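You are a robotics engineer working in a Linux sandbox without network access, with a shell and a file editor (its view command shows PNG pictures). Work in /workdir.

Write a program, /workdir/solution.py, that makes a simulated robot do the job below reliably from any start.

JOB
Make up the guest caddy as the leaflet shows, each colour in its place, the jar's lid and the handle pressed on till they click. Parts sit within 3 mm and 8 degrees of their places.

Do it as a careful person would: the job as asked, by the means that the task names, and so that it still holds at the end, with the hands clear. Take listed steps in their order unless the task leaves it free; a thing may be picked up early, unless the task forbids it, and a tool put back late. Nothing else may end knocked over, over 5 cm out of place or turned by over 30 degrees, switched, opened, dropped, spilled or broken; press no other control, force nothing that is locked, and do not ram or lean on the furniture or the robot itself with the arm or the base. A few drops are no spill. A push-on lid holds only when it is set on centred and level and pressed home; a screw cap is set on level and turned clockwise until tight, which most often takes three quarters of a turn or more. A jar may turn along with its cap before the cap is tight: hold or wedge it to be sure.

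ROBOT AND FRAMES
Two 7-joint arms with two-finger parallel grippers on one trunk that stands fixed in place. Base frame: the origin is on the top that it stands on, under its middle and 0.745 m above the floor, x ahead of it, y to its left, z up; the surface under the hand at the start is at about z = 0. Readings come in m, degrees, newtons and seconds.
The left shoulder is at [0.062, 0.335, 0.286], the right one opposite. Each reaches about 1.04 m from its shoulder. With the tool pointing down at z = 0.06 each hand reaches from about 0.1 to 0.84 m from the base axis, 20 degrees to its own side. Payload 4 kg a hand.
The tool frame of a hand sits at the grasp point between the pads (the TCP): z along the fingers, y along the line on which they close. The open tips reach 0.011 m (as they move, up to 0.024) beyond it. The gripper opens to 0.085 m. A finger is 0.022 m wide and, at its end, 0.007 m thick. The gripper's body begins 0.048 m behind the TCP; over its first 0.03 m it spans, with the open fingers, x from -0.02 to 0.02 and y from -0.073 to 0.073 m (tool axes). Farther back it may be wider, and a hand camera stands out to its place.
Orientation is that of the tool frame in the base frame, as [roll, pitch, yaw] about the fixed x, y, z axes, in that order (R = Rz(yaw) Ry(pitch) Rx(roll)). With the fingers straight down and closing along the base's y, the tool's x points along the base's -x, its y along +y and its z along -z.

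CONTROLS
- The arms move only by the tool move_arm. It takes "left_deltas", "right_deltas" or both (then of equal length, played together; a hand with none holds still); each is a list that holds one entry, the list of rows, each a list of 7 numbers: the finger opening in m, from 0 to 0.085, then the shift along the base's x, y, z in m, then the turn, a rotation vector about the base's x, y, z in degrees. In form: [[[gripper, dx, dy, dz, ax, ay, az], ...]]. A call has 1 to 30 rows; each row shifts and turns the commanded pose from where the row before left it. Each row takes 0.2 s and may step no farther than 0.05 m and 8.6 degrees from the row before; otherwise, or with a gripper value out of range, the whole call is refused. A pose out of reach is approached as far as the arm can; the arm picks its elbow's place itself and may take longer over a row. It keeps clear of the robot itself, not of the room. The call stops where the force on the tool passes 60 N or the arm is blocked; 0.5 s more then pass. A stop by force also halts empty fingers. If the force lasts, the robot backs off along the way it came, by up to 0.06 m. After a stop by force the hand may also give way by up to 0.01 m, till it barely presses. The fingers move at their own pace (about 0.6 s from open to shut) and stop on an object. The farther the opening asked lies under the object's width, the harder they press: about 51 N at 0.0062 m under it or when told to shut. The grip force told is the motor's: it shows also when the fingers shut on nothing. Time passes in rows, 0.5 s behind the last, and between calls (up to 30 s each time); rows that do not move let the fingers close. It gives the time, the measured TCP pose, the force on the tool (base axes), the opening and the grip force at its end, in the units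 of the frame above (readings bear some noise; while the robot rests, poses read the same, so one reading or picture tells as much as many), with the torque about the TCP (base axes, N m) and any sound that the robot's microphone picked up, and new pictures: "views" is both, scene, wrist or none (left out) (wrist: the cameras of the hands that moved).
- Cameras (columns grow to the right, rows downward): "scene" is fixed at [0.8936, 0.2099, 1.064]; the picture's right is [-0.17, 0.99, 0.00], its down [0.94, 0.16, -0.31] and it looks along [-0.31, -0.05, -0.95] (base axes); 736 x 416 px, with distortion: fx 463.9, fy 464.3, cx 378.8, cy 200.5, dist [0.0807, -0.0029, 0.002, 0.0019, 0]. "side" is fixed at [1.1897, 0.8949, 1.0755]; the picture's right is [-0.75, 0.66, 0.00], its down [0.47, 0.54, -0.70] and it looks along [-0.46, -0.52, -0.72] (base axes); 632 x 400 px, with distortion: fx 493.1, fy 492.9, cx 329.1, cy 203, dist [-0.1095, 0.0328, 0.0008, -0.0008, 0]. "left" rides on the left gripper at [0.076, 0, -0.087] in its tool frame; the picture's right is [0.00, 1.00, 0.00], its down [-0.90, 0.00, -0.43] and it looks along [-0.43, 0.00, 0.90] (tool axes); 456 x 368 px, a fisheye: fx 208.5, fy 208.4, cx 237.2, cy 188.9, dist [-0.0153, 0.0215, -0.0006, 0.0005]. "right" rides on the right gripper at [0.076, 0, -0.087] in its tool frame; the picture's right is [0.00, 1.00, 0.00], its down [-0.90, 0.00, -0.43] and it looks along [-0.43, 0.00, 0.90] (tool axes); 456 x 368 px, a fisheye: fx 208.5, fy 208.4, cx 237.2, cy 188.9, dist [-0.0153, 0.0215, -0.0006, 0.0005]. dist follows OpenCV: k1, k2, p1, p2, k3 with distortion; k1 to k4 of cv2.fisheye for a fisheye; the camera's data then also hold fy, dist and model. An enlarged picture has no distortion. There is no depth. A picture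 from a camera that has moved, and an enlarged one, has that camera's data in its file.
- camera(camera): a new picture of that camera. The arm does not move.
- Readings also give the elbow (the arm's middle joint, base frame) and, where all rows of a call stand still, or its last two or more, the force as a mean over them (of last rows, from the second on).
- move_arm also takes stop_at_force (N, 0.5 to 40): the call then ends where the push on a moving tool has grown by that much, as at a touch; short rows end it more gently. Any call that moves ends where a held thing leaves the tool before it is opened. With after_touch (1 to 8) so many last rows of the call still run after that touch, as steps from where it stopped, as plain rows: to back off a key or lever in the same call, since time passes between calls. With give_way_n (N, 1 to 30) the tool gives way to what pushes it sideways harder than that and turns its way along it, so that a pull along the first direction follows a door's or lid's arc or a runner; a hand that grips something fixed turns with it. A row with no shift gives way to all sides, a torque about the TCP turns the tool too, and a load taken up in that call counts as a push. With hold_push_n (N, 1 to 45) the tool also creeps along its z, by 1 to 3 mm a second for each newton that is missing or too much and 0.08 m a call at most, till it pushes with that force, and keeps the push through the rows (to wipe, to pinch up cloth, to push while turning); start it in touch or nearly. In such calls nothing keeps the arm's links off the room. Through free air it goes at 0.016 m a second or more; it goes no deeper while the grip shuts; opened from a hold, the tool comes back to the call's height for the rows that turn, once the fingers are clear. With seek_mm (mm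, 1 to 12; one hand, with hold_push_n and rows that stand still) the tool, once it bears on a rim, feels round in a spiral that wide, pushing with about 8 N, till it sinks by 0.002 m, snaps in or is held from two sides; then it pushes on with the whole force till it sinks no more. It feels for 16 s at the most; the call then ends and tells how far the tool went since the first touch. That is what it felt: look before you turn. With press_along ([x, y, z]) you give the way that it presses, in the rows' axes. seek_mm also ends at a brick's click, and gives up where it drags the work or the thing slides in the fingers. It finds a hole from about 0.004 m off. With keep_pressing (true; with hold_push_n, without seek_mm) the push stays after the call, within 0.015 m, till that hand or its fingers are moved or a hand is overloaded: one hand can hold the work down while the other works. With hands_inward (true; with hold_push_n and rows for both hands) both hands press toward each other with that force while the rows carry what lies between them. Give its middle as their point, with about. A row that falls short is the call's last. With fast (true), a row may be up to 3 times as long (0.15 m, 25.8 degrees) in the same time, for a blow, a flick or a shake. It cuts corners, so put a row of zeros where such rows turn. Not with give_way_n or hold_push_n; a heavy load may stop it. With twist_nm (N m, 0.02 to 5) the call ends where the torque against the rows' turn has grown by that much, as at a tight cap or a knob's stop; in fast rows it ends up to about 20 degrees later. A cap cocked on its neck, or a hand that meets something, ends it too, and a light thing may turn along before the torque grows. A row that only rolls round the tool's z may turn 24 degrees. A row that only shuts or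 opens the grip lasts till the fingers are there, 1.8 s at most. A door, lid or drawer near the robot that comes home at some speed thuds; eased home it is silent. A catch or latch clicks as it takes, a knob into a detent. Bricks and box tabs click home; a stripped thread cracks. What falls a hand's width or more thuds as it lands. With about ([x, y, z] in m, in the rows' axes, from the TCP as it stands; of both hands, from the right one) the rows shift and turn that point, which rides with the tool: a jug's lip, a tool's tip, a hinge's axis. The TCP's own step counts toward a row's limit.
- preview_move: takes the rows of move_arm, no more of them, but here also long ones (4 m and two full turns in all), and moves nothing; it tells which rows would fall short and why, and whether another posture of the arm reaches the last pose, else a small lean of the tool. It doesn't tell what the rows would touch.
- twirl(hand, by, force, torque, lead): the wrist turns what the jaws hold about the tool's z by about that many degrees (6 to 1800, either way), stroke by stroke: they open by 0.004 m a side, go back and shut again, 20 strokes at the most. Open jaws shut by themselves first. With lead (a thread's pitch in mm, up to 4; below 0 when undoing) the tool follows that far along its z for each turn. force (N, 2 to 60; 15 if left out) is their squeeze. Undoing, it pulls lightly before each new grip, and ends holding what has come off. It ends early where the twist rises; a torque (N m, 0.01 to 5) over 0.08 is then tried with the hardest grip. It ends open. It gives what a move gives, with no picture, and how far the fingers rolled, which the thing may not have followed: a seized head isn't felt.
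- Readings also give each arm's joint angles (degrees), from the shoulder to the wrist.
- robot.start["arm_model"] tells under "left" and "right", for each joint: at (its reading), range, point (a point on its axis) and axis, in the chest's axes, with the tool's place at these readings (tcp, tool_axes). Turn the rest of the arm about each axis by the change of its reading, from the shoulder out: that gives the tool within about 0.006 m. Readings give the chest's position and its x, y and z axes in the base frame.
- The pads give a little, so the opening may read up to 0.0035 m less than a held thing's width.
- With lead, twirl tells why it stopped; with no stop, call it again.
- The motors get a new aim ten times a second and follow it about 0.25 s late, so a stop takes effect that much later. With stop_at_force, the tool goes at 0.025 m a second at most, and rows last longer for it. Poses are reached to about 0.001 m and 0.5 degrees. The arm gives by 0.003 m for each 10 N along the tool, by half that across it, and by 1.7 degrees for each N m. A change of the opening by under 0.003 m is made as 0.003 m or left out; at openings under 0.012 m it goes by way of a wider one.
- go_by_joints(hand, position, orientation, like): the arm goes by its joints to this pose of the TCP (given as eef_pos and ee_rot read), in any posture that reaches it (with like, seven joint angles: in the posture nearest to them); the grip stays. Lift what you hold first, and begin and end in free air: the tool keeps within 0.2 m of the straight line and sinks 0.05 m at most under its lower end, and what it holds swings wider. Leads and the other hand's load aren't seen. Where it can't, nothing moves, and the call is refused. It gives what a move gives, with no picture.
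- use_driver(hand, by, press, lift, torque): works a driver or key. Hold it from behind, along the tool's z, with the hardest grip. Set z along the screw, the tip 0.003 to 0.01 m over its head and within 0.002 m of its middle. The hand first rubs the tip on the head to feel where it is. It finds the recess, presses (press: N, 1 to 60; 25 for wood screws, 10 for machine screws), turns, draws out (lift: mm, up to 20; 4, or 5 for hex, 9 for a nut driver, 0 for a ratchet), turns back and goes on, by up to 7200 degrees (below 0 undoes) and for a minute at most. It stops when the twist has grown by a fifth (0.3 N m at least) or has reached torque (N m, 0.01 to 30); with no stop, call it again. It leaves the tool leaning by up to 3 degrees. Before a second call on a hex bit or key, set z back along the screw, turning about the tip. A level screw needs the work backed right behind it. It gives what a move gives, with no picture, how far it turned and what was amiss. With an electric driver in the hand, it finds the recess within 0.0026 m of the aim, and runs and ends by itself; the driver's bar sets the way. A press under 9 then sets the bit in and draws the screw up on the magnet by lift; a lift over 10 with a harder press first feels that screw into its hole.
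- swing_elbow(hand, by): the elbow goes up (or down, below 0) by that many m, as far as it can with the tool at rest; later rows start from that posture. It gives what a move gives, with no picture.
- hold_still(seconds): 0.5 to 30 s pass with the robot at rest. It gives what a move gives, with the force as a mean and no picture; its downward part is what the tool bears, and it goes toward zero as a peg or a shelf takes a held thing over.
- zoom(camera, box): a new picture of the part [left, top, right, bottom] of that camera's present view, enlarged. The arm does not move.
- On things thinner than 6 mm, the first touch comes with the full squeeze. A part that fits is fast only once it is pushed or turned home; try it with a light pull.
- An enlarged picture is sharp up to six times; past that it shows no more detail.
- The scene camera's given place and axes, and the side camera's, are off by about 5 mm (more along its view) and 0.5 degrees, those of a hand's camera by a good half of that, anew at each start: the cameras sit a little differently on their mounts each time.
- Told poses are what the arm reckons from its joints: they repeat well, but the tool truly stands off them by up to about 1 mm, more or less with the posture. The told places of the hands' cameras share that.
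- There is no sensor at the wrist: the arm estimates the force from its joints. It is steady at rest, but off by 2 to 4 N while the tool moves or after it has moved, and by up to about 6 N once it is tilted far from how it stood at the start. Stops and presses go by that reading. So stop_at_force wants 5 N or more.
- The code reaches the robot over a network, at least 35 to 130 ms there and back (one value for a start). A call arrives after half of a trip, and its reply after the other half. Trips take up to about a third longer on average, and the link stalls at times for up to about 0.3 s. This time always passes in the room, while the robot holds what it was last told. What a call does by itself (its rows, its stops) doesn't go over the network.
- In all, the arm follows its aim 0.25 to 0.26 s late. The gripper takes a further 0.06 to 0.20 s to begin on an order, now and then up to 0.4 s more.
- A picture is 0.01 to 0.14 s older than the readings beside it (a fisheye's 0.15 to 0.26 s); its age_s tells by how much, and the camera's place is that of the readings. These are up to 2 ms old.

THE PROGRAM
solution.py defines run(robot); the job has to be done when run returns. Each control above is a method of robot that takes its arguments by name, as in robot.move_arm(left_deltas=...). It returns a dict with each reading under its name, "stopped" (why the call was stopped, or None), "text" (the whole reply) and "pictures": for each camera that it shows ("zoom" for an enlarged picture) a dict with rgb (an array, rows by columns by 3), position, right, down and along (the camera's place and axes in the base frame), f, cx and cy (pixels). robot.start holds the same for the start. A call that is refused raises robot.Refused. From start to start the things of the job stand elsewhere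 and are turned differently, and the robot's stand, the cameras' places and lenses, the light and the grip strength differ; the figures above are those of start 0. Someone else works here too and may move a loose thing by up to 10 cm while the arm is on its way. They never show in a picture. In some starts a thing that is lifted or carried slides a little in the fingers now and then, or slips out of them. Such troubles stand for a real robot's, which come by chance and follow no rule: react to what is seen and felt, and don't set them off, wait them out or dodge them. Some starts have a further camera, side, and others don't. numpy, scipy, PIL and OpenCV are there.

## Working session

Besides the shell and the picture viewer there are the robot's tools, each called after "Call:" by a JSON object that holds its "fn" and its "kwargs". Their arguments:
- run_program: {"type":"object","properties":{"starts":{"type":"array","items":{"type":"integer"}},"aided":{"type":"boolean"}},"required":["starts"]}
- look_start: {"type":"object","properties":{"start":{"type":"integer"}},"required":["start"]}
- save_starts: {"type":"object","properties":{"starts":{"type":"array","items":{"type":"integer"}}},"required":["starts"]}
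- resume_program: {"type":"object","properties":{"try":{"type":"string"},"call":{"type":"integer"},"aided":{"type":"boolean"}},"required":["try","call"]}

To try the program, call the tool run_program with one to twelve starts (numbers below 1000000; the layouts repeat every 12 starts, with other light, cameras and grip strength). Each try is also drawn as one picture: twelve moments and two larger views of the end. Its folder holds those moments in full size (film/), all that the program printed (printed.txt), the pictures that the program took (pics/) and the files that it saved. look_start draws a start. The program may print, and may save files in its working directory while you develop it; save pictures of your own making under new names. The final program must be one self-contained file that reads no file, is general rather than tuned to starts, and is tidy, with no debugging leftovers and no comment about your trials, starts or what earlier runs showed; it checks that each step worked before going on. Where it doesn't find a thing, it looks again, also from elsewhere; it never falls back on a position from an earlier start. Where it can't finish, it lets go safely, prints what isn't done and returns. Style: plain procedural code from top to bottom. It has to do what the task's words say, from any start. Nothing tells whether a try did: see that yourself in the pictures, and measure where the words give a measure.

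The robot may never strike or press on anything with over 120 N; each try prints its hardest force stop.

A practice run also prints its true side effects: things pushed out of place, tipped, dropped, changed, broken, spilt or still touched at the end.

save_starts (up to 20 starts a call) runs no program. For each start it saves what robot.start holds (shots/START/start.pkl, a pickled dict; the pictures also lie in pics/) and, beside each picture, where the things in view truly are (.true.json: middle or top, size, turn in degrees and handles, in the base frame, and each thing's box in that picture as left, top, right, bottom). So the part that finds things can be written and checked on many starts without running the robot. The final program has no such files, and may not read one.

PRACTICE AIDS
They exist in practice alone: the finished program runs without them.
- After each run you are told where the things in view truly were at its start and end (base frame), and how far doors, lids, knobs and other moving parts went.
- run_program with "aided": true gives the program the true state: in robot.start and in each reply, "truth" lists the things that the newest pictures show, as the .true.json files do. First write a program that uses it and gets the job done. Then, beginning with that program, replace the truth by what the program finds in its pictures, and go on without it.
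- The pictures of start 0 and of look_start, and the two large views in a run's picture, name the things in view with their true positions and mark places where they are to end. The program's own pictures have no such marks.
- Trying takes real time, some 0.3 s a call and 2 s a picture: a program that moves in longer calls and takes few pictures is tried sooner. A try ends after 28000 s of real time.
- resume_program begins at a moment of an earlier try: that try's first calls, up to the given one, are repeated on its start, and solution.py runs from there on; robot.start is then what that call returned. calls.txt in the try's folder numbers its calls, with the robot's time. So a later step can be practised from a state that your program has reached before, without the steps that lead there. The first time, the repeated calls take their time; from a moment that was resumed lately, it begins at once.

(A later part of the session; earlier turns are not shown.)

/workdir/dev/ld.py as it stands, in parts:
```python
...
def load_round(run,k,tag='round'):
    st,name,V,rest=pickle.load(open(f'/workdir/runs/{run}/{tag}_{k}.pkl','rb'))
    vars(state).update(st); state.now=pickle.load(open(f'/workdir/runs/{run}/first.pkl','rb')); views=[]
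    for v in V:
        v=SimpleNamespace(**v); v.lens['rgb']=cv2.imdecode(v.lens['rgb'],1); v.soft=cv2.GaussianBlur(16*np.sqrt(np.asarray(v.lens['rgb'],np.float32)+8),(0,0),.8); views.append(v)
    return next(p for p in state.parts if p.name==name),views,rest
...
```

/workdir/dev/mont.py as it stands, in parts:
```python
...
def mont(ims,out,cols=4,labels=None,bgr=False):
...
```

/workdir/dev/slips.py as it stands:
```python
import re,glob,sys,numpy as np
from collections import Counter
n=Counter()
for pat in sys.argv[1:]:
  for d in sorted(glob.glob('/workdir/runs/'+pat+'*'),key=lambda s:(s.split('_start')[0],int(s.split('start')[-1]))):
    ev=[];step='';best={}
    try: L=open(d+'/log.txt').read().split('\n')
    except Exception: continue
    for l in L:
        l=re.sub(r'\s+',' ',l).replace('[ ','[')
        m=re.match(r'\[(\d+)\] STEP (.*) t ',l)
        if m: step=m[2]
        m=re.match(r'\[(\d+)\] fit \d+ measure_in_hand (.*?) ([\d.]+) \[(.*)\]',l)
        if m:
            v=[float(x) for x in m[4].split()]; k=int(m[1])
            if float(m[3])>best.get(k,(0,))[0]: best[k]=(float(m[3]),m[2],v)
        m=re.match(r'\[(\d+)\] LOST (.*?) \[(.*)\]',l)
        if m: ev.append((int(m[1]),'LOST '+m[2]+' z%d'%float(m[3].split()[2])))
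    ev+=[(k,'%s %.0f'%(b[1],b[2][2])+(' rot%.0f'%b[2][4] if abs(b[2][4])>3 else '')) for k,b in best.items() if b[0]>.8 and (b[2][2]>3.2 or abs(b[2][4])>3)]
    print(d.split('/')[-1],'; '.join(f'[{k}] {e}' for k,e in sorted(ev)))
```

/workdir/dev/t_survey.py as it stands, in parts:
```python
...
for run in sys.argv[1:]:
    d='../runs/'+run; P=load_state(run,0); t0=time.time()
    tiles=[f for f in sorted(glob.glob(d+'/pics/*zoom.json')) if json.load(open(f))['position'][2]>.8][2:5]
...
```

```bash
cd /workdir; cat src/40_plan.py src/45_look.py
```

```text
# ---------------------------------------------------------------- choosing a grasp

# Headings of the jaws in a part's frame: closing along its x, along its y, or any way.
ALONG_X, ALONG_Y, ANY_WAY = (90, 270), (0, 180), range(0, 360, 15)

# Ways to take a part from its top, the better first: the headings of the jaws, the width between
# them, and where the finger tips' middle lies: y and z (mm).
GRIPS = {
    "long divider": [(ALONG_X, 6, y, 13) for y in (0, -15, 15, -52, 52)],
    "short divider": [(ALONG_X, 6, s * y, z) for y, z in ((19, 13), (28, 13), (45, 20)) for s in (-1, 1)],
    "bottle block": [(ALONG_X, 58, 0, 35.5), (ALONG_Y, 82, 0, 35.5)],
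    "brush block": [(ALONG_X, 58, 0, 35.5), (ALONG_Y, 58, 0, 35.5)],
    "dish": [(ALONG_Y, 82, 0, 35.5), (ALONG_X, 58, 0, 35.5)],
    "bottle": [(ANY_WAY, 27, 0, 47), (ANY_WAY, 22, 0, 68)],
    "brush": [(ALONG_Y, 9.2, 0, 106)],
    "jar": [(ANY_WAY, 56, 0, 36), (ANY_WAY, 56, 0, 45)],
    "lid": [(ANY_WAY, 55, 0, 2.5)],
    "soap": [(ALONG_X, 40, 0, 9.5), (ALONG_Y, 62, 0, 9.5)],
    "carton": [(ALONG_X, 55, 0, 50), (ALONG_X, 55, 0, 57), (ALONG_Y, 40, 0, 55)],
    "handle": [(ALONG_X, 18, 0, 115)],
}


def symmetries(kind):
    return [frame(yaw=yaw) for yaw in range(0, 360, 15 if kind in ROUND else 360 if kind == "brush" else 180)]


def grasps(part, lean):
    """The tool's poses in the part's frame, leaning by that much to either side, each with its width and rank.

    The tool leans about the jaws' line, but about the bar on the handle.
    """
    for rank, (headings, width, y, z) in enumerate(GRIPS[part.kind]):
        z = max(z, 2.3 + 11 * np.sin(lean * DEG))
        for heading in headings:
            for side in {lean, -lean}:
                tips = frame(0, y * MM, z * MM, heading) @ turned(1, 180) @ turned(0 if part.kind == "handle" else 1, side)
                yield backed(tips, tip_of(width * MM)), width * MM, rank


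def side_grasps(part):
    """Like grasps, but from the side, for a slim part that lies: across a brush's shaft or on a divider's edges."""
    if part.kind == "brush":
        upward = np.degrees(np.arctan2(part.pose[2, 1], part.pose[2, 0]))
        spots = [(frame(0, 0, z * MM, upward + spin), rank + abs(spin) / 30) for rank, z in enumerate((45, 25, 62))
                 for spin in (0, -15, 15, -30, 30)]
        width, rolls, depths = 0.01, (0, 180), (0.009, 0.0037)
    else:
        end = bounds(SHAPES[part.kind])[1][1]
        spots = [(frame(yaw=yaw) @ frame(0, s * share * end, 0.017), rank) for rank, share in enumerate((0.8, 0.67, 0.55))
                 for s in (-1, 1) for yaw in (0, 180)]
        width, rolls, depths = 0.034, (90, 270), (0.009, 0.0018)
    for (spot_, rank), roll, depth in product(spots, rolls, depths):
        for lean in (0, -25, 25) if part.kind == "brush" else (0,):
            tips = spot_ @ turned(1, lean - 90) @ frame(yaw=roll)
            yield backed(tips, tip_of(width) - depth), width, rank / 2 + abs(lean) / 25 + (depth < 0.009) / 2


def clearance(tool, width, opening, points):
    """The least gap between the points and the room that the hand sweeps on its way to that pose.

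    A gap ahead of the hand counts fourfold, as the way in is watched by force.
    """
    near = np.linalg.norm(points[:, :2] - tool[:2, 3], axis=1) < 0.13 + 0.3 * np.hypot(*tool[:2, 2])
    local = carry(inverse(tool), points[near]) - (0, 0, tip_of(width) - tip_of(opening))
    least = 0.01
    for _, middle, half in gripper_shape(opening):
        gap = np.abs(local - middle) - half
        gap[:, 2] = 4 * (local[:, 2] - middle[2] - half[2])
        corners = carry(tool, middle + CORNERS * half + (0, 0, tip_of(width) - tip_of(opening)))
        least = min(least, gap.max(1).min(initial=1), 4 * (corners[:, 2].min() - ground_under(corners.mean(0))))
    return least


def ease(hand, tool, width, opening, points):
    """How well the hand can work at a pose: above 0 if it can, and higher with room and reach to spare."""
    wound = abs(wrist_turn(hand, tool) + 180)
    if tool[2, 2] > -0.6 or wound > 160 or not (reaches(hand, tool) and reaches(hand, raised(tool, 0.06))):
        return -1.0
    gap = min(clearance(tool, width, opening, points) / MM, (leaflet_gap(hand, tool) - 0.055) / MM / 4)
    if gap < 0.3:
        return -1.0
    return 3 + min(gap, 5) - max(0, stretch(hand, tool) - 0.6) * 10 - max(0, wound - 110) / 60 - wound / 1000


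def release_opening(width):
    return float(np.clip(width + 5 * MM, 0.013, OPEN))


def ways_to_take(part, pose, choices, hands):
    """Those of the grasps with which one of the hands can take the part at that pose."""
    points, ways = obstacles(part), []
    for hand in hands:
        for grasp, width, rank in choices:
            for opening in (min(OPEN, width + 13 * MM), min(OPEN, width + 6 * MM)):
                taking = ease(hand, pose @ grasp, width, opening, points)
                if taking > 0:
                    ways.append(SimpleNamespace(part=part, pose=pose, hand=hand, grasp=grasp, width=width, rank=rank,
                                                opening=opening, taking=taking + 150 * (opening - width)))
    return ways


def best_plan(ways, goals, purpose):
    """The best pair of a way to take a part and a goal to put it at, or None."""
    points, best, known = ways and obstacles(ways[0].part), None, {}
    for way in ways:
        for goal in goals:
            tool = goal @ way.grasp
            key = (way.hand, way.width, *np.rint(tool[:3].ravel() * 5000).astype(int))
            if key not in known:
                known[key] = ease(way.hand, tool, way.width, release_opening(way.width), points)
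            merit = min(way.taking, known[key] + 2) + 0.3 * (way.taking + known[key]) - way.rank
            merit += (way.hand == state.working) / 2 - np.linalg.norm(turn_between(way.pose, goal)) / 150
            if known[key] > 0 and (not best or merit > best.merit):
                best = SimpleNamespace(**vars(way), goal=goal, merit=merit, purpose=purpose)
    return best


def goal_of(part):
    """Where a part is to be, given where the thing that takes it is."""
    if not part.host:
        return state.tray @ part.place
    return (part.host.pose if part.host.done else goal_of(part.host)) @ part.place


def direct_plan(part, pose, hands=HANDS, lean=0):
    ways = ways_to_take(part, pose, list(grasps(part, lean)), hands)
    return best_plan(ways, [goal_of(part) @ turn for turn in symmetries(part.kind)], "place")


def free_spots(part, attitude=np.eye(4)):
    """Poses for the part on the mat with room round them, the best first and well apart."""
    near, rest = cKDTree(obstacles(part)[:, :2]), lying(part.kind, attitude)
    x, y = np.meshgrid(np.arange(-0.11, 0.13, 0.02), np.arange(-0.38, 0.39, 0.02))
    half = box_round(SHAPES[part.kind], rest, 0).max(0)
    footprint = np.stack(np.meshgrid(np.linspace(-1, 1, 11), np.linspace(-1, 1, 11), 0), -1).reshape(-1, 3) * half
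    spots = []
    for yaw in (0,) if part.kind in ROUND else (0, 90, 45, 135):
        points = np.c_[x.ravel(), y.ravel(), 0 * x.ravel()][:, None] + carry(frame(yaw=yaw), footprint)
        on_mat = (np.abs(points[..., :2] - (0.005, 0)) < (0.143, 0.404)).all(2)
        in_tray = (np.abs(points[..., :2]) < (0.08, 0.14)).all(2)
        room = near.query(carry(state.tray, points)[..., :2])[0].min(1) * (on_mat & ~in_tray).all(1)
        spots += [(min(r, 0.04) - 0.03 * np.hypot(a, b), a, b, yaw) for r, a, b in zip(room, x.flat, y.flat) if r > 0.01]
    chosen = []
    for _, a, b, yaw in sorted(spots, reverse=True):
        if all(np.hypot(a - other[0], b - other[1]) > 0.035 or yaw != other[3] for other in chosen):
            chosen.append((a, b, 0, yaw))
    return [state.tray @ frame(*spot_) @ rest for spot_ in chosen]


def rests(part):
    """Poses in which the part can be left standing: in its own stand, or free on the mat if it stands by itself."""
    stand = [] if part.stand is None else [part.stand]
    return stand if part.kind in ("brush", "handle") else stand + free_spots(part)


def rest_plan(ways, rest):
    kind = "bottle" if ways[0].part.kind == "brush" else ways[0].part.kind
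    return best_plan(ways, [rest @ turn for turn in symmetries(kind)], "rest")


def ferry_plan(part, hands=HANDS):
    """A way to stand the part upright where a hand can take it from to its place."""
    places = [rest for rest in rests(part) if np.linalg.norm((rest - part.pose)[:3, 3]) > 0.01 or tilt_of(part.pose) > 10]
    for lean in (0, 15, 30, 45):
        ways = sorted(ways_to_take(part, part.pose, list(grasps(part, lean)), hands), key=lambda way: way.rank - way.taking)
        within = [rest for rest in places if any(stretch(way.hand, raised(rest, 0.1) @ turned(1, 180)) < 0.85 for way in ways)]
        for rest in within[:60]:
            plan = rest_plan(ways[:40], rest)
            if plan and plan.merit > 5 and direct_plan(part, plan.goal):
                return plan
    return None


def offering_way(hand, part, grasp, inward):
    """The poses by which a hand turns from pointing down till it holds the part upright out to the other, or None.

    It ends pointing that many degrees inward from straight ahead.
    """
    side = np.sign(SHOULDER[hand][1])
    tool = frame(yaw=-side * inward - np.degrees(np.arctan2(grasp[1, 2], grasp[0, 2]))) @ grasp
    tool[:3, 3] = 0.42, -0.12 * side, max(0.29, 0.37 - sum(bounds(SHAPES[part.kind]))[2] + grasp[2, 3])
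    down = Rotation.align_vectors([-UP], [tool[:3, 2]])[0].as_rotvec(degrees=True)
    poses = [stepped(tool, share * np.r_[0, 0.15 * side, 0, down]) for share in np.linspace(1, 0, 10)]
    return poses if all(reaches(hand, pose) and leaflet_gap(hand, pose) > 0.075 for pose in poses) else None


def taking_over_plan(part):
    """How the working hand can take the part from the other one. A divider is set down, to be taken afresh."""
    taker = [state.working]
    return "divider" in part.kind and ferry_plan(part, taker) or direct_plan(part, part.pose, taker)


def supposing(part, working, planner, **changes):
    """What the planner would make of the part after those changes, with that hand at work."""
    before = vars(part).copy(), state.working
    vars(part).update(changes)
    state.working = working
    plan = planner(part)
    vars(part).update(before[0])
    state.working = before[1]
    return plan


def side_ways(part):
    """The ways to take a slim part that lies, the better first."""
    slim = part.kind == "brush" or "divider" in part.kind
    ways = ways_to_take(part, part.pose, list(side_grasps(part)), HANDS) if slim else []
    return sorted(ways, key=lambda way: way.rank - way.taking + 3 * (way.hand == placing_hand(part)))


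def offer_plan(part):
    """A way to take a slim part that lies, so that the other hand can then take it from its top."""
    for way, inward in product(side_ways(part)[:8], (90, 110, 70)):
        poses, in_hand = offering_way(way.hand, part, way.grasp, inward), inverse(way.grasp)
        if poses and supposing(part, other_hand(way.hand), taking_over_plan, hand=way.hand, width=way.width,
                               in_hand=in_hand, pose=poses[-1] @ in_hand):
            return SimpleNamespace(**vars(way), merit=way.taking, purpose="offer", inward=inward)
    return None


def laying_plan(part):
    """A way to lay a slim part where the hand that is not to place it can take it up for the other."""
    for way in side_ways(part)[:3]:
        attitude = turned(1, 180) @ inverse(way.grasp)
        giver = other_hand(placing_hand(part))
        spots = [spot_ for spot_ in free_spots(part, attitude) if stretch(giver, frame(*spot_[:2, 3]) @ turned(1, 180)) < 0.66]
        for spot_ in spots[:12]:
            middle = frame(*carry(spot_, bounds(SHAPES[part.kind])[0]))
            plan = best_plan([way], [middle @ frame(yaw=yaw) @ inverse(middle) @ spot_ for yaw in (0, 180)], "rest")
            if plan and supposing(part, giver, offer_plan, pose=plan.goal):
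                return plan
    return None


def placing_hand(part):
    return min(HANDS, key=lambda hand: np.linalg.norm(goal_of(part)[:3, 3] - SHOULDER[hand]))


def own_plan(part):
    """The next move with the part itself toward its place, the simplest first."""
    plan = direct_plan(part, part.pose)
    for lean in (15, 30, 45) if part.kind == "handle" else ():
        plan = plan or direct_plan(part, part.pose, lean=lean)
    return plan or ferry_plan(part) or offer_plan(part) or laying_plan(part)


def clearing_plan(part):
    """A neighbour that stands in the way of taking the part, and a way to stand it elsewhere."""
    loose = [other for other in state.parts if other is not part and other.pose is not None and not other.done]
    for other in sorted(loose, key=lambda other: np.linalg.norm(middle_of(other) - middle_of(part)))[:4]:
        plan = supposing(other, state.working, lambda _: own_plan(part), pose=None) and ferry_plan(other)
        if plan:
            return plan
    return None


# ---------------------------------------------------------------- keeping track of the parts

def look_closely(part, *doubts):
    """Measures a part with the working hand's camera. Returns whether it is about where it was thought."""
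    mark, pose = examine(part, part.pose, state.working, *doubts)
    part.pose, part.sure = (pose, True) if mark > SEEN else (part.pose, False)
    return part.sure


def view_from_above(point, radius, turn, ahead):
    """Takes the working hand over a point and gives its camera's view of what lies round it."""
    hand = state.working
    state.opening[hand] = OPEN
    travel(hand, viewing_pose(hand, point, 0.12 + 0.7 * radius, turn, ahead))
    pause(hand)
    return look_at(hand, np.r_[point[:2], 0.04] + CORNERS * (radius, radius, 0.02))


def look_after(part, *doubts):
    """Measures a part that the hand has just left. It looks across a divider, whose height and slope don't show edge on."""
    hand, point = state.working, middle_of(part)
    if "divider" not in part.kind or tilt_of(part.pose) > 30:
        return look_closely(part, *doubts)
    turns = (yaw_of(part.pose) - bearing(hand, point) + 90) % 180 - np.array([450, 270, 90])
    turn = min(turns[(turns > -325) & (turns < -35)], key=lambda turn: abs(turn - wrist_turn(hand, tool_pose(hand))))
    travel(hand, viewing_pose(hand, point, 0.11, turn, 0))
    pause(hand)
    view = look_at(hand, box_round(SHAPES[part.kind], part.pose, 0.016))
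    sunk = raised(part.pose, ground_under(point) - lowest(SHAPES[part.kind], part.pose))
    mark, pose = best_of(judge(part, pose, [view], doubt) for pose in (part.pose, sunk)
                         for doubt in ((1.5, 1.5, 2, 1, 1, 1), (4, 4, 12, 7, 7, 2)))
    part.pose, part.sure = (pose, True) if mark > SEEN else (part.pose, False)
    return part.sure


def look_round(part, point):
    """Searches for the part near a point: from above, and unless it plainly stands there, from three sides.

    Returns a mark and the likeliest pose.
    """
    distance = {hand: np.linalg.norm(point - SHOULDER[hand]) - 0.15 * (hand == state.working) for hand in HANDS}
    use(min(HANDS, key=distance.get))
    hand, middle = state.working, carry(inverse(state.tray), point)[:2]
    turn = np.clip(wrist_turn(hand, tool_pose(hand)), -320, -40)
    view = view_from_above(point, 0.13, turn, 0.045)
    guesses = [pose for pose in (part.stand, goal_of(part)) if pose is not None]
    best = best_of(examine(part, pose, hand, (4, 4, 4, 3, 3, 20 if part.kind == "brush" else 4))
                   for pose in guesses if np.linalg.norm(pose[:2, 3] - point[:2]) < 0.05)
    if best[0] < SURE:
        best = best_of([best, search(part, [view], middle - 0.13, middle + 0.13)])
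    if best[0] > SURE and tilt_of(best[1]) < 10:
        return best
    shape, findings = SHAPES[part.kind], []
    centre = frame(*bounds(shape)[0])
    point = point if best[0] < SEEN or np.linalg.norm((best[1] @ centre)[:2, 3] - point[:2]) < 0.04 else ((best[1] @ centre)[:3, 3] + point) / 2
    turns = sorted((-60, -180, -300), reverse=turn > -180)
    views = [view_from_above(point, 0.06 + bounds(shape)[1].max(), turn, -0.015) for turn in turns]
    dump('round', part, views, point, best)
    for rough in mould(part, views, point) + ([best[1]] if best[0] > 0.4 else []):
        mark, pose = judge(part, rough, views, (7, 7, 9, 12, 12, 12))
        flips = [pose @ centre @ turned(axis, 180) @ inverse(centre) for axis in range(3) if mark > 0.45]
        findings += [judge(part, flip, views, (3, 3, 3, 4, 4, 4)) for flip in [pose] + flips]
    return best_of((mark + 0.02 * pose[2, 2], pose) for mark, pose in findings)


def find_again(part):
    """Looks for a part that is not where it was: nearby first, then all over, from one camera after another."""
    mark, pose = (0.0, None) if part.pose is None else look_round(part, middle_of(part))
    if mark < 0.7:
        use(None)
        far_mark, far_pose = search(part, far_views(*TABLE), *TABLE)
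        if far_mark > SURE and tilt_of(far_pose) < 10:
            mark, pose = far_mark, far_pose
        elif far_mark > 0.45:
            mark, pose = best_of([(mark, pose), look_round(part, carry(far_pose, bounds(SHAPES[part.kind])[0]))])
    for x, y in ((x, y) for y in (0.36, 0.18, 0, -0.18, -0.36) for x in (-0.09, 0.08)):
        if mark < SEEN:
            mark, pose = look_round(part, carry(state.tray, (x, y, 0)))
    part.pose, part.sure = pose if mark > SEEN else None, True
    note('find_again', part.name, mark, part.pose is not None and step_between(np.eye(4), inverse(state.tray) @ part.pose) / (MM, MM, MM, 1, 1, 1))


def notice_moves(without):
    """Follows up the loose parts that someone has moved. Returns whether there were any."""
    hand, moved = state.working, False
    cameras = [far_views(*TABLE), [look(hand)]]
    for part in state.parts:
        if part is without or part.done or part.pose is None or part.stand is not None:
            continue
        corners = box_round(SHAPES[part.kind], part.pose, -0.004)
        seeing = [views for views in cameras if np.any([in_sight(view, corners) for view in views], 0).mean() > 0.7]
        if not seeing or any(judge(part, part.pose, views, (4, 4, 2, 0, 0, 3))[0] > 0.7 for views in seeing):
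            continue
        middle = carry(inverse(state.tray), middle_of(part))[:2]
        mark, pose = best_of(search(part, views, middle - 0.12, middle + 0.12, [np.eye(4)]) for views in cameras)
        note('  doubted', part.name, mark, pose is not None and step_between(part.pose, pose) / (MM, MM, MM, 1, 1, 1))
        if mark > 0.72 and np.abs(box_round(SHAPES[part.kind], pose, 0).mean(0) - corners.mean(0)).max() > 0.005:
            part.pose, moved = pose, True
    return moved


def measure_in_hand(part):
    """Measures how the part sits between the pads, where it may have slid or swung. Returns by how many degrees."""
    hand, shape = part.hand, SHAPES[part.kind]
    tool = tool_pose(hand)
    pivot, cover, before = tool @ frame(z=tip_of(part.width) - 0.009), models_near(tool, part), tool @ part.in_hand
    view = look_at(hand, box_round(shape, before, 0.012))
    pose, support = fit(shape, before, [view], (3, 2, 3, 1.8, 3, 1.5), pivot, cover)
    if support < 0.88:
        slid = fit(shape, before, [view], (3, 2, 20, 1.8, 6, 1.5), pivot, cover)
        pose, support = slid if slid[1] > support + 0.08 else (pose, support)
    if support < 0.7:
        view = look_at(hand, pivot[:3, 3] + CORNERS * bounds(shape)[1].max() * 1.3)
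        for swing in (0, -22, 22, -45, 45, -68, 68, -90, 90):
            swung = fit(shape, pivot @ turned(1, swing) @ inverse(pivot) @ before, [view], (8, 2, 20, 2, 14, 2), pivot, cover)
            pose, support = swung if swung[1] > support + 0.08 else (pose, support)
    if support > SEEN:
        part.in_hand = inverse(tool) @ pose
    return np.linalg.norm(turn_between(before, tool @ part.in_hand))


def measure_host(part):
    """Measures the tray, or the part that takes this one, with the camera of the hand that brings it."""
    hand, host = part.hand, part.host
    shape, pose = (SHAPES[host.kind], host.pose) if host else (SHAPES["tray"], state.tray)
    cover = [model for model in standing_models(host) if model[0] is not shape or host]
    cover.append((SHAPES[part.kind], tool_pose(hand) @ part.in_hand))
    view = look_at(hand, box_round(shape, pose, 0.004))
    fits = [fit(shape, guess, [view], (3.5, 3.5, 1.5, 0.3, 0.3, 1.5 if host else 0.7), cover=cover)
            for guess in ([pose, goal_of(host)] if host else [pose])]
    pose, support = max(fits, key=lambda found: found[1])
    if support > SEEN and host:
        host.pose = pose
    elif support > SEEN:
        state.tray = pose


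def in_place(part, proud=2.0, aside=2.6):
    """Whether the part was seen at its place, standing at most so many mm too high and to the side."""
    if part.pose is None or part.hand or not part.sure:
        return False
    middle = frame(*bounds(SHAPES[part.kind])[0])
    misses = [step_between(goal_of(part) @ turn @ middle, part.pose @ middle) for turn in symmetries(part.kind)]
    return any(np.abs(miss[:2]).max() < aside * MM and -3 * MM < miss[2] < proud * MM
               and np.linalg.norm(miss[3:]) < (9 if part.kind in ROUND else 6) for miss in misses)
```

```bash
cd /workdir; cat src/50_job.py
```

```text
# ---------------------------------------------------------------- taking and putting

# How far the jaws are told to close under a part's width (mm); cartons and soap bear less.
SQUEEZE = {"carton": 1.45, "soap": 2, "bottle": 3.5}
# How far above its place a part's underside is when it is just clear of what takes it (mm).
ENTRY = {"long divider": 26, "short divider": 34, "bottle block": 34, "brush block": 34, "dish": 34, "bottle": 44,
         "brush": 44, "jar": 44, "lid": 8, "soap": 6, "carton": 70, "handle": 28}
CLICKS = ("lid", "handle")
TRIES = 14


def overhang(part, tool, opening):
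    """How far the part reaches up between the fingers, from their tips."""
    return tip_of(opening) - carry(inverse(tool) @ part.pose, frame_points(SHAPES[part.kind]))[:, 2].min()


def feels(hand, part):
    return width_of(hand) > 2.5 * MM and state.now[hand + "_finger_force"] > (0.8 if part.kind == "carton" else 3)


def close_on(hand, part, width):
    """Shuts the jaws on the part. A carton is only just squeezed, and more only if it is not felt."""
    for more in np.arange(0, 3.1, 0.5) if part.kind == "carton" else [0]:
        if more:
            set_opening(hand, width + 4 * MM)
        set_opening(hand, width - (SQUEEZE.get(part.kind, 7) + more) * MM)
        note('grip', width_of(hand) / MM, state.now[hand + '_finger_force'])
        if feels(hand, part):
            return -4.5 * MM < width_of(hand) - width < 1.5 * MM
    return False


def grip(plan):
    """Measures the part from close by and shuts the jaws on it. Returns whether the hand has it."""
    hand, part = plan.hand, plan.part
    use(hand)
    planned = part.pose @ plan.grasp
    over = overhang(part, planned, plan.width)
    state.opening[hand] = plan.opening
    travel(hand, backed(planned, over + 0.035))
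    pause(hand)
    moved = not part.hand and notice_moves(part)
    if not look_closely(part, (6, 6, 3, 1.5, 1.5, 25 if part.kind == "brush" else 4), (25, 25, 4, 3, 3, 20)):
        return False
    if part.stand is not None and np.linalg.norm((part.pose - part.stand)[:3, 3]) < 0.006 and tilt_of(part.pose) < 3:
        part.stand = frame(*part.pose[:2, 3], MAT_Z, yaw_of(part.pose))
    grasp = part.pose @ plan.grasp
    if moved or np.abs(step_between(planned, grasp) / (4 * MM, 4 * MM, 4 * MM, 4, 4, 4)).max() > 1:
        return False
    follow(hand, [backed(grasp, over + 0.008)])
    settle(hand, backed(grasp, over + 0.008), 0.4)
    stop = creep(hand, grasp[:3, 3] - tool_pose(hand)[:3, 3], 7)
    miss = step_between(np.eye(4), inverse(grasp) @ tool_pose(hand))
    if stop and miss[2] < -2 * MM or not close_on(hand, part, plan.width):
        set_opening(hand, plan.opening)
        draw(hand, -(over + 0.02) * grasp[:3, 2])
        part.sure = False
        return False
    part.hand, part.width = hand, plan.width
    part.in_hand = inverse(plan.grasp @ stepped(np.eye(4), miss * (1, 0, 1, 0, 1, 0)))
    part.pose = tool_pose(hand) @ part.in_hand
    return True


def still_held(part):
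    """Whether the hand still has the part; if not, it is taken to lie somewhere under the hand."""
    if part.hand and not feels(part.hand, part):
        part.pose, part.hand, part.sure = tool_pose(part.hand) @ part.in_hand, None, False
        note('LOST', part.name, step_between(np.eye(4), inverse(state.tray) @ part.pose) / (MM, MM, MM, 1, 1, 1))
    return part.hand is not None


def let_go(part):
    """Opens the jaws, draws the hand off the part and measures where that has come to stand."""
    hand, tool = part.hand, tool_pose(part.hand)
    part.pose, part.hand = tool @ part.in_hand, None
    set_opening(hand, release_opening(part.width))
    draw(hand, -(overhang(part, tool, part.width) + 0.03) * tool[:3, 2])
    pause(hand)
    look_after(part, (1.2, 1.2, 1.2, 1, 1, 1), (4, 4, 8, 3, 3, 4))


def put(part, goal, final):
    """Brings the held part over the goal, lines it up by sight and lowers it. It stays in the hand if that fails."""
    hand, turn = part.hand, inverse(goal_of(part)) @ goal
    entry = ENTRY[part.kind] * MM if final else 0.03 if part.stand is not None else 0.008
    travel(hand, raised(goal @ inverse(part.in_hand), entry + 0.022))
    for attempt in range(3):
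        pause(hand)
        if not still_held(part) or measure_in_hand(part) > 14:
            return
        if final:
            measure_host(part)
            goal = goal_of(part) @ turn
        tool = goal @ inverse(part.in_hand)
        settle(hand, raised(tool, entry + 0.008), 0.25 if entry > 0.01 or final else 0.8)
        creep(hand, -UP * (tool_pose(hand)[2, 3] - tool[2, 3] + 1.8 * MM), 7 if final else 5)
        short = tool_pose(hand)[2, 3] - tool[2, 3]
        if final and "divider" in part.kind and 0.8 * MM < short < 16.3 * MM:
            note('put', part.name, 'short', short / MM)
            creep(hand, -UP * (short + 5 * MM), 16)
            short = min(tool_pose(hand)[2, 3] - tool[2, 3], 0)
        note('put', part.name, 'short', short / MM, 'off', step_between(tool, tool_pose(hand)) / (MM, MM, MM, 1, 1, 1), state.now[hand + '_force'])
        if not still_held(part):
            return
        if short < (9 if part.kind in CLICKS or attempt or not final else 3) * MM:
            return let_go(part)
        draw(hand, UP * (entry + 0.015 - short))


def put_aside(part):
    """Gets the held part out of the hand: upright on a rest if it can, else as it hangs, down onto free mat."""
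    hand = part.hand
    for _ in range(2):
        way = SimpleNamespace(part=part, pose=tool_pose(hand) @ part.in_hand, hand=hand, grasp=inverse(part.in_hand),
                              width=part.width, rank=0, taking=10)
        plan = next(filter(None, (rest_plan([way], rest) for rest in rests(part))), None)
        if plan:
            put(part, plan.goal, False)
        if not part.hand:
            return
    tools = [pointing_down(*spot_[:2, 3], 0.16, bearing(hand, spot_[:3, 3]) - 180) for spot_ in free_spots(part)]
    tools = [tool for tool in tools if reaches(hand, tool)]
    if tools:
        travel(hand, tools[0])
    creep(hand, -UP * min(0.3, tool_pose(hand)[2, 3] - MAT_Z - tip_of(part.width) - 2 * MM), 5)
    let_go(part)


def hand_over(part, inward):
    """Holds the part out upright for the other hand, which takes it from above. Returns that hand's plan, or None."""
    giver, taker = part.hand, other_hand(part.hand)
    pause(giver)
    measure_in_hand(part)
    way = offering_way(giver, part, inverse(part.in_hand), inward)
    if not way:
        return None
    travel(giver, way[0])
    follow(giver, way[1:])
    pause(giver)
    for _ in range(4):
        if not still_held(part):
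            break
        measure_in_hand(part)
        part.pose = tool_pose(giver) @ part.in_hand
        use(taker)
        plan = taking_over_plan(part)
        note('plan over', plan and (plan.purpose, plan.merit, plan.grasp[:3, 3]))
        if plan and grip(plan):
            set_opening(giver, width_of(giver) + 0.02)
            draw(giver, -0.05 * way[-1][:3, 2])
            backs = np.linspace((0, 0.1, 0), (0, 0.2, 0.06), len(way)) * (1, np.sign(SHOULDER[giver][1]), 1)
            follow(giver, [frame(*back) @ pose for back, pose in zip(backs, way[::-1])])
            state.working = giver
            use(taker)
            return plan
    if state.working == taker:
        travel(taker, parking_pose(taker))
    state.working = giver
    follow(giver, way[::-1])
    return None


def carry_out(plan):
    """Takes the plan's part and puts it where the plan says. The hand is empty afterward."""
    part = plan.part
    if not grip(plan):
        return
    state.clicks = 0
    draw(plan.hand, 0.04 * UP)
    if still_held(part) and plan.purpose == "offer":
        plan = hand_over(part, plan.inward)
    if still_held(part) and plan:
        put(part, plan.goal, plan.purpose == "place")
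    if still_held(part):
        put_aside(part)


def press_home(part):
    """Presses on the part's middle with shut fingers, harder and harder, till it clicks or bottoms out.

    The arm yields outward as it pushes, so each step takes that back, and it leaves the way it came.
    """
    hand = state.working
    top = carry(part.pose, (0, 0, sum(bounds(SHAPES[part.kind]))[2]))
    tool = pointing_down(*top[:2], top[2] + tip_of(0), yaw_of(tool_pose(hand)))
    state.opening[hand] = 0
    follow(hand, [raised(tool, 0.03)])
    pause(hand)
    settle(hand, raised(tool, 0.008), 0.5)
    idle = np.array(state.now[hand + "_force"])
    creep(hand, -0.012 * UP, 5)
    outward = np.array([np.cos(bearing(hand, top) * DEG), np.sin(bearing(hand, top) * DEG)])
    steps = []
    while len(steps) < 22:
        force = state.now[hand + "_force"] - idle
        note('press', force, step_between(tool, tool_pose(hand)) / (MM, MM, MM, 1, 1, 1), state.clicks)
        if force[2] > (30 if part.kind not in CLICKS else 8 if state.clicks else 52):
            break
        back = top[:2] - tool_pose(hand)[:2, 3] + 0.15 * MM * force[:2] - 0.8 * MM * outward
        steps.append(np.r_[np.clip(back, -2.5 * MM, 2.5 * MM), -2.2 * MM, 0, 0, 0])
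        if send(hand, [steps[-1], np.zeros(6)]):
            break
    send(hand, [-step for step in steps[::-1]] + [np.r_[0.005 * UP, 0, 0, 0]] * 5)
    set_opening(hand, OPEN)
    look_after(part, (3, 3, 4, 2, 2, 1), (3, 3, 16, 4, 4, 1))


def seat(part):
    """Presses home a part that sits at its place and needs it. Returns whether the part is now as it should be."""
    if part.kind in CLICKS:
        if in_place(part, 8):
            press_home(part)
            return state.clicks > 0
        return False
    if "divider" in part.kind and not in_place(part) and in_place(part, 16):
        press_home(part)
    return in_place(part, 2.6)


def do_step(part):
    """Puts one part in its place; where it takes that, by way of a rest or after clearing a neighbour."""
    for _ in range(TRIES):
        for other in state.parts:
            if not other.sure or other is part and part.pose is None:
                find_again(other)
        if part.pose is None:
            raise Stuck(f"the {part.name} was not found")
        if not seat(part):
            plan = own_plan(part) or clearing_plan(part)
            if not plan:
                raise Stuck(f"there is no way to take the {part.name}")
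            note('plan', plan.part.name, plan.purpose, plan.hand, plan.width, plan.opening, plan.merit)
            carry_out(plan)
            continue
        goal = goal_of(part)
        askew = 0 if part.kind in ROUND else (yaw_of(part.pose) - yaw_of(goal) + 90) % 180 - 90
        note('PLACE', part.name, True, step_between(goal, part.pose)[:3] / MM, 'in tray', (inverse(state.tray) @ part.pose)[:3, 3] / MM)
        part.pose = frame(*part.pose[:2, 3], goal[2, 3], yaw_of(goal) + askew)
        part.done = part.sure = True
        return
    raise Stuck(f"the {part.name} does not go into its place")


# ---------------------------------------------------------------- the job

def list_parts():
    """The parts in the leaflet's order, each with its place in the tray or in the part that takes it."""
    parts = {}
    for name, kind, colour, host, x, y, z, yaw in (
            ("long divider", "long divider", "pine", None, 0, 0, FLOOR, 0),
            ("left short divider", "short divider", "pine", None, 0, -33.2, FLOOR, 90),
            ("right short divider", "short divider", "pine", None, 0, 33.2, FLOOR, 90),
            ("left bottle block", "bottle block", "brown", None, -33.75, -79, FLOOR, 0),
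            ("right bottle block", "bottle block", "brown", None, -33.75, 79, FLOOR, 0),
            ("toothbrush block", "brush block", "slate", None, -33.75, 0, FLOOR, 0),
            ("soap dish", "dish", "white", None, 33.75, -79, FLOOR, 0),
            ("green bottle", "bottle", "green", "left bottle block", 0, -20.6, 0, 0),
            ("yellow bottle", "bottle", "yellow", "left bottle block", 0, 20.6, 0, 0),
            ("blue bottle", "bottle", "blue", "right bottle block", 0, -20.6, 0, 0),
            ("pink bottle", "bottle", "pink", "right bottle block", 0, 20.6, 0, 0),
            ("teal toothbrush", "brush", "teal", "toothbrush block", 0, -15.3, 0, 0),
            ("red toothbrush", "brush", "red", "toothbrush block", 0, 15.3, 0, 0),
            ("jar", "jar", "speckled", None, 33.75, 0, FLOOR, 0),
            ("soap", "soap", "lavender", "soap dish", 0, 0, 38, 0),
            ("jar's lid", "lid", "bamboo", "jar", 0, 0, 52.3, 0),
            ("orange carton", "carton", "orange", None, 33.75, 58, FLOOR, 0),
            ("white carton", "carton", "white", None, 33.75, 100, FLOOR, 0),
            ("handle", "handle", "bamboo", None, 0, 0, 8, 0)):
        parts[name] = SimpleNamespace(name=name, kind=kind, colour=colour, host=parts.get(host), pose=None, stand=None,
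                                      hand=None, sure=True, done=False, place=frame(x * MM, y * MM, z * MM, yaw))
    return list(parts.values())


def begin(robot):
    state.robot, state.now, state.working, state.clicks = robot, dict(robot.start), None, 0
    state.opening = {hand: OPEN for hand in HANDS}
    state.mount = {camera: np.eye(4) for camera in robot.start["pictures"]}
    state.seat = {hand: inverse(tool_pose(hand)) @ told_pose(robot.start["pictures"][hand]) for hand in HANDS}
    state.mat_tints, state.least_height = {}, 0.16
    state.parts = list_parts()


def survey():
    """Parks the hands, finds the tray, trues the cameras on it and finds the parts."""
    for hand in HANDS:
        start, park = tool_pose(hand), parking_pose(hand)
        park[:3, :3] = start[:3, :3]
        follow(hand, [raised(start, max(0, park[2, 3] - start[2, 3])), park])
    state.tray = spot_tray(look("scene"))[0]
    seen = see_tray("scene")[0]
    state.tray = frame(*seen[:2, 3], MAT_Z, yaw_of(seen))
    for hand in HANDS[::-1]:
        use(hand)
        if not any(true_hand_camera(hand) for _ in range(3)):
            raise Stuck("the tray was not found")
    use(None)
    if not any(true_fixed_camera("scene") for _ in range(3)):
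        raise Stuck("the scene camera does not show the tray")
    views = far_views(*TABLE)
    for part in state.parts[-1:] + state.parts[:-1]:
        mark, pose = search(part, views, *TABLE)
        part.pose = pose if mark > SEEN else None
        note('found', part.name, mark, part.pose is not None and (inverse(state.tray) @ part.pose)[:3, 3] / MM)
    for part in state.parts:
        if part.pose is None:
            find_again(part)
    for kind in ("short divider", "bottle block"):
        first, second = [part for part in state.parts if part.kind == kind]
        if first.pose is not None and second.pose is not None and (inverse(state.tray) @ (first.pose - second.pose))[1, 3] > 0:
            first.pose, second.pose = second.pose, first.pose
    for part in state.parts:
        if part.kind in STANDS and part.pose is not None and tilt_of(part.pose) < 10:
            part.stand = frame(*part.pose[:2, 3], MAT_Z, yaw_of(part.pose))
    state.least_height = MAT_Z + 0.02


def look_over():
    """Looks again at the parts that a knock could have shifted in their places, and marks those to be done again."""
    for part in state.parts:
        if part.done and part.kind in ("brush", "soap", "carton"):
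            if not look_closely(part, (2, 2, 2, 2, 2, 3), (6, 6, 6, 8, 8, 20)):
                find_again(part)
            part.done = in_place(part, 3, 3.2)
            note('over', part.name, part.done)


def run(robot):
    begin(robot)
    try:
        survey()
        for part in state.parts[:-1]:
            do_step(part)
        use(placing_hand(state.parts[-1]))
        view_from_above(state.tray[:3, 3], 0.15, -180, 0.03)
        look_over()
        for part in state.parts:
            if not part.done:
                do_step(part)
    except (Stuck, robot.Refused) as trouble:
        print("Stopped:", trouble)
        print("Not done:", ", ".join(part.name for part in state.parts if not part.done))
    for part in filter(None, map(load_of, HANDS)):
        with suppress(Stuck, robot.Refused):
            use(part.hand)
            put_aside(part)
    with suppress(Stuck, robot.Refused):
        use(None)
```

```bash
cd /workdir; for r in 015 019 025 026; do echo == $r; python3 dev/slips.py $r 2>&1 | cut -c1-170 | head -40; done; cat dev/ld.py dev/w_log.py dev/t5.py dev/mk.sh dev/res.sh dev/w_drop.py
```

```text
== 015
015_start1 
015_start2 
015_start4 
015_start5 
015_start6 
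015_start9 
== 019
019_start12 [166] short divider 10 rot-10
019_start13 
019_start14 [329] bottle 14
019_start15 
019_start16 [284] LOST green bottle z37
019_start17 
019_start18 [322] LOST green bottle z34
019_start19 
019_start20 [137] LOST right short divider z83
019_start21 
019_start22 [217] LOST toothbrush block z40; [239] brush block 4
019_start23 [310] bottle 17
== 025
025_start15 [185] LOST left bottle block z161; [203] LOST left bottle block z38; [256] bottle block 5
025_start16 [260] brush block 5; [367] bottle 5; [424] bottle 4
025_start17 
025_start18 [218] long divider 12; [276] long divider 11; [323] long divider 11; [378] long divider 11; [527] long divider 11; [714] LOST long divider z27
025_start19 [149] long divider 12
025_start20 [400] bottle 4; [617] LOST teal toothbrush z100; [698] brush 6 rot5; [823] LOST teal toothbrush z23; [925] brush -10 rot-11
== 026
026_start16 [349] LOST left bottle block z159; [459] LOST soap dish z61
026_start18 [285] brush block 4; [727] LOST handle z25; [776] handle 5
026_start20 
026_start24 [246] LOST right bottle block z62
026_start25 
026_start26 
from sol import *
import sol,pickle,glob,sys,json,dbg,time
np.set_printoptions(precision=2,suppress=True,linewidth=200)
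sol.note=lambda *a:print(*a)
def load_state(run,k):
    f=glob.glob(f'/workdir/runs/{run}/state_{k:02d}_*.pkl')[0]
    vars(state).update(pickle.load(open(f,'rb'))); state.now=pickle.load(open(f'/workdir/runs/{run}/first.pkl','rb'))
    for a,b in zip(state.parts,list_parts()):
        for k,v in vars(b).items(): vars(a).setdefault(k,v)
    return {p.name:p for p in state.parts}
def load_view(run,name,camera,width=0.085):
    pic=json.load(open(f'/workdir/runs/{run}/pics/{name}.json')); pic['rgb']=cv2.imread(f'/workdir/runs/{run}/pics/{name}.png')[:,:,::-1].copy()
    v=make_view(camera,pic)
    v.hands=[(gripper_shape(width),v.told@inverse(state.seat[camera]),camera)] if camera in HANDS else []
    return v
def tp(P): return step_between(np.eye(4),inverse(state.tray)@P)/(MM,MM,MM,1,1,1)
def load_round(run,k,tag='round'):
    st,name,V,rest=pickle.load(open(f'/workdir/runs/{run}/{tag}_{k}.pkl','rb'))
    vars(state).update(st); state.now=pickle.load(open(f'/workdir/runs/{run}/first.pkl','rb')); views=[]
    for v in V:
        v=SimpleNamespace(**v); v.lens['rgb']=cv2.imdecode(v.lens['rgb'],1); v.soft=cv2.GaussianBlur(16*np.sqrt(np.asarray(v.lens['rgb'],np.float32)+8),(0,0),.8); views.append(v)
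    return next(p for p in state.parts if p.name==name),views,rest
def pt(six): return state.tray@stepped(np.eye(4),np.array(six)*(MM,MM,MM,1,1,1))
import sys, os, pickle, time, traceback
sys.path.insert(0, '/workdir/dev')
import dbg
cv2.setNumThreads(1)
np.set_printoptions(precision=2, suppress=True, linewidth=200)
_S = SimpleNamespace(calls=0, pics=0, f=None, t0=time.time(), part='')
def note(*a):
    if _S.f is None: _S.f = open('log.txt', 'w')
    print(f'[{_S.calls}]', *[round(float(x), 4) if isinstance(x, (float, np.floating)) else x for x in a], file=_S.f, flush=True)
_KNOWN = ('time', 'left', 'right', 'chest')
class _Proxy:
    def __init__(s, r): s.r = r; s.start = r.start; s.Refused = r.Refused
    def __getattr__(s, n):
        def call(**k):
            o = getattr(s.r, n)(**k); _S.calls += 1
            if n not in ('zoom', 'camera', 'preview_move'):
                extra = [l for l in o['text'].split('\n') if not l.startswith(_KNOWN)]
                extra = [l.split('; the commanded')[0].replace('the force on the tool changed by as much as was asked', 'touch') for l in extra]
                if extra: note('  !', n, extra)
                for h in HANDS:
                    if hasattr(state, 'tray'):
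                        e = np.array(o[h + '_elbow']); p = np.eye(4); p[:3, :3] = Rotation.from_euler('xyz', o[h + '_ee_rot'], degrees=True).as_matrix(); p[:3, 3] = o[h + '_eef_pos']
                        t = np.linspace(0, 1, 15)[:, None]; pts = np.vstack([SHOULDER[h] + t * (e - SHOULDER[h]), e + t * (wrist_of(p) - e)])
                        d = LEAFLET.query(carry(inverse(state.tray), pts))[0].min()
                        if d < .06: note('  arm near leaflet', h, d, o[h + '_joint angles'])
            return o
        return call
_fit = fit
def fit(shape, pose, views, doubt, axes=None, cover=()):
    T, s = _fit(shape, pose, views, doubt, axes, cover)
    chain = []; fr = sys._getframe(1)
    while fr and len(chain) < 8: chain.append(fr.f_code.co_name); fr = fr.f_back
    chain = [c for c in chain if c not in ('judge', 'examine', 'look_closely', '<genexpr>', '<listcomp>', 'best_of')]
    if len(views) == 1 and chain[0] not in ('search', 'notice_moves', 'see_tray', 'true_hand_camera'):
        name = [k for k, v in SHAPES.items() if v is shape] or ['?']
        who = chain[0]
        os.makedirs('fits', exist_ok=True); _S.pics += 1
        me = SimpleNamespace(outline=outline, carry=carry, inverse=inverse, in_sight=in_sight, project=project)
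        cv2.imwrite(f'fits/{_S.pics:03d}.jpg', dbg.draw(me, views[0], [(shape, T)], 1, cover)[:, :, ::-1])
        v = views[0]; pickle.dump((name[0], pose, {**vars(v), 'soft': None, 'lens': {**v.lens, 'rgb': cv2.imencode('.png', np.asarray(v.lens['rgb']))[1]}}, doubt, axes, cover, T), open(f'fits/{_S.pics:03d}.pkl', 'wb'))
        d = step_between(np.eye(4), inverse(axes) @ T @ inverse(pose) @ axes) if axes is not None else step_between(inverse(state.tray) @ pose, inverse(state.tray) @ T)
        note('   fit', _S.pics, who, name[0], round(s, 2), d / (MM, MM, MM, 1, 1, 1))
    return T, s
_step = do_step
def do_step(part):
    if not RESUME or state.parts.index(part) >= int(RESUME.split('state_')[1][:2]): pickle.dump({k: v for k, v in vars(state).items() if k not in ('robot', 'now')}, open(f'state_{state.parts.index(part):02d}_call{_S.calls}.pkl', 'wb'))
    if RESUME and state.parts.index(part) < int(RESUME.split('state_')[1][:2]): return
    if ONLY and state.parts.index(part) not in ONLY: return
    if state.parts.index(part) >= STOP: raise Stuck('stop')
    note('STEP', part.name, 't', state.now['time'], 'real', round(time.time() - _S.t0))
    _step(part)
def dump(tag, part, views, *rest):
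    _S.dumps = getattr(_S, 'dumps', 0) + 1
    V = [{**vars(v), 'soft': None, 'lens': {**v.lens, 'rgb': cv2.imencode('.png', np.asarray(v.lens['rgb']))[1]}} for v in views]
    pickle.dump(({k: v for k, v in vars(state).items() if k not in ('robot', 'now')}, part.name, V, rest), open(f'{tag}_{_S.dumps}.pkl', 'wb'))
    note('dump', tag, _S.dumps, part.name)
STOP = 99
ONLY = None
RESUME = None
_run = run
def run(robot):
    global survey
    if RESUME:
        saved = pickle.load(open(RESUME, 'rb'))
        first = pickle.load(open(os.path.dirname(RESUME) + '/first.pkl', 'rb'))
        now = dict(robot.start); p = _Proxy(robot); p.start = first; _S.calls = int(RESUME.split('call')[1][:-4]); pickle.dump(first, open('first.pkl', 'wb'))
        def survey():
            fresh = state.parts
            vars(state).update(saved); state.now = first | now
            for a, b in zip(state.parts, fresh):
                a.place = b.place
                for k, v in vars(b).items(): vars(a).setdefault(k, v)
    else:
        p = _Proxy(robot); pickle.dump(dict(robot.start), open('first.pkl', 'wb'))
    try: _run(p)
    except Exception:
        note(traceback.format_exc()); raise
    finally: note('END real', round(time.time() - _S.t0))
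from ld import *
from mont import mont
ims=[]
for run in ('026_start16','026_start24'):
    part,views,rest=load_round(run,1); t=time.time()
    R=mould(part,views,rest[0]); print('t',time.time()-t)
    for r in R:
        m,p=judge(part,r,views,(7,7,9,12,12,12))
        print(tp(r@frame(z=.022)),'->',round(m,2),tp(p@frame(z=.022)),colour_match(part,p,views,models_near(p,part)))
    for v in views:
        a=paint_match(v.soft,np.median(state.mat_tints[v.camera],0),part.colour)
        im=np.repeat((a*255).astype(np.uint8)[...,None],3,2); v.lens['rgb']=im
        ims.append(dbg.draw(sol,v,[(SHAPES[part.kind],R[0])],1))
mont(ims,'a.png',3)
#!/bin/bash
# mk.sh [python statements appended]; env W = extra wrappers
cd /workdir; python3 dev/build.py log $W; for a in "$@"; do echo "$a" >> solution.py; done; python3 dev/names.py solution.py
#!/bin/bash
# res.sh RUN K [statements]
f=$(ls /workdir/runs/$1/state_$(printf %02d $2)_* | head -1); echo $f; shift; shift; W="drop" /workdir/dev/mk.sh "RESUME='$f'" "$@"
DROPS = {}
_put = put
def put(part, goal, final):
    d = DROPS.pop(part.name, None)
    if not d: return _put(part, goal, final)
    hand = part.hand
    poses = [state.tray @ frame(d[0] * MM, d[1] * MM, d[2] * MM, d[3]) @ turned(1, s * d[4]) for s in (1, -1)]
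    tools = [pose @ t @ inverse(part.in_hand) for pose in poses for t in symmetries('bottle' if part.kind == 'brush' else part.kind)]
    tool = min(tools, key=lambda t: abs(wrist_turn(hand, t) + 180) + 1000 * (not reaches(hand, t)) + 1000 * stretch(hand, t))
    travel(hand, tool); note('DROP', part.name)
    if part.hand and feels(hand, part): set_opening(hand, part.width + .03); pause(hand)
    still_held(part)
```

```bash
cd /workdir/dev; cat mont.py dbg.py; ls ../runs/*/round_*.pkl | sed 's/..\/runs\///' | tr '\n' ' '; cat > t6.py <<'E'
from ld import *
from mont import mont
ims=[]
for run,k in (('026_start16',1),('026_start24',1),('026_start18',1)):
    part,views,rest=load_round(run,k)
    print(run,part.name,[v.lens['rgb'].shape for v in views])
    ims+=[np.asarray(v.lens['rgb']) for v in views]
mont(ims,'a.png',3)
E
python3 t6.py
```

```text
import cv2, numpy as np
def mont(ims,out,cols=4,labels=None,bgr=False):
    h=max(i.shape[0] for i in ims); w=max(i.shape[1] for i in ims)
    rows=(len(ims)+cols-1)//cols
    M=np.zeros((rows*h,cols*w,3),np.uint8)
    for k,i in enumerate(ims):
        i=np.ascontiguousarray(i if bgr else i[:,:,::-1]).copy()
        cv2.putText(i,str(labels[k] if labels else k),(4,16),0,0.5,(0,255,255),1)
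        M[k//cols*h:k//cols*h+i.shape[0],k%cols*w:k%cols*w+i.shape[1]]=i
    cv2.imwrite(out,M)
import sys; sys.path.insert(0,'/workdir/dev')
import numpy as np, cv2, pickle
from mont import mont
np.set_printoptions(precision=4,suppress=True,linewidth=170)
def draw(S,view,items,k=2,cover=(),col=(255,0,0)):
    im=cv2.resize(np.asarray(view.lens['rgb']),None,fx=k,fy=k,interpolation=cv2.INTER_CUBIC)
    for shape,T in items:
        P,D=S.outline(shape,S.carry(S.inverse(T),view.pose[:3,3]),0.0012);P=S.carry(T,P)
        P=P[S.in_sight(view,P,[(shape,T),*cover])]
        for u,v in S.project(view.lens,view.pose,P):
            x,y=int(round((u+.5)*k-.5)),int(round((v+.5)*k-.5))
            im[max(y,0):y+1+(k>1),max(x,0):x+1+(k>1)]=col
    return im
021_start12/round_1.pkl 021_start12/round_2.pkl 022_start12/round_1.pkl 022_start12/round_2.pkl 024_start12/round_1.pkl 024_start12/round_2.pkl 024_start12/round_3.pkl 024_start12/round_4.pkl 025_start16/round_1.pkl 025_start16/round_10.pkl 025_start16/round_11.pkl 025_start16/round_2.pkl 025_start16/round_3.pkl 025_start16/round_4.pkl 025_start16/round_5.pkl 025_start16/round_6.pkl 025_start16/round_7.pkl 025_start16/round_8.pkl 025_start16/round_9.pkl 025_start19/round_1.pkl 025_start19/round_2.pkl 025_start19/round_3.pkl 025_start20/round_1.pkl 025_start20/round_2.pkl 025_start20/round_3.pkl 025_start20/round_4.pkl 025_start20/round_5.pkl 025_start20/round_6.pkl 025_start20/round_7.pkl 025_start20/round_8.pkl 025_start20/round_9.pkl 026_start16/round_1.pkl 026_start16/round_10.pkl 026_start16/round_11.pkl 026_start16/round_12.pkl 026_start16/round_2.pkl 026_start16/round_3.pkl 026_start16/round_4.pkl 026_start16/round_5.pkl 026_start16/round_6.pkl 026_start16/round_7.pkl 026_start16/round_8.pkl 026_start16/round_9.pkl 026_start18/round_1.pkl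 026_start18/round_2.pkl 026_start18/round_3.pkl 026_start18/round_4.pkl 026_start18/round_5.pkl 026_start18/round_6.pkl 026_start24/round_1.pkl 026_start24/round_2.pkl 026_start24/round_3.pkl 026_start24/round_4.pkl 026_start24/round_5.pkl 026_start24/round_6.pkl 026_start24/round_7.pkl 026_start16 soap dish [(456, 456, 3), (456, 456, 3), (456, 456, 3)]
026_start24 right bottle block [(456, 456, 3), (456, 456, 3), (456, 456, 3)]
026_start18 handle [(456, 456, 3), (456, 456, 3), (456, 456, 3)]
```

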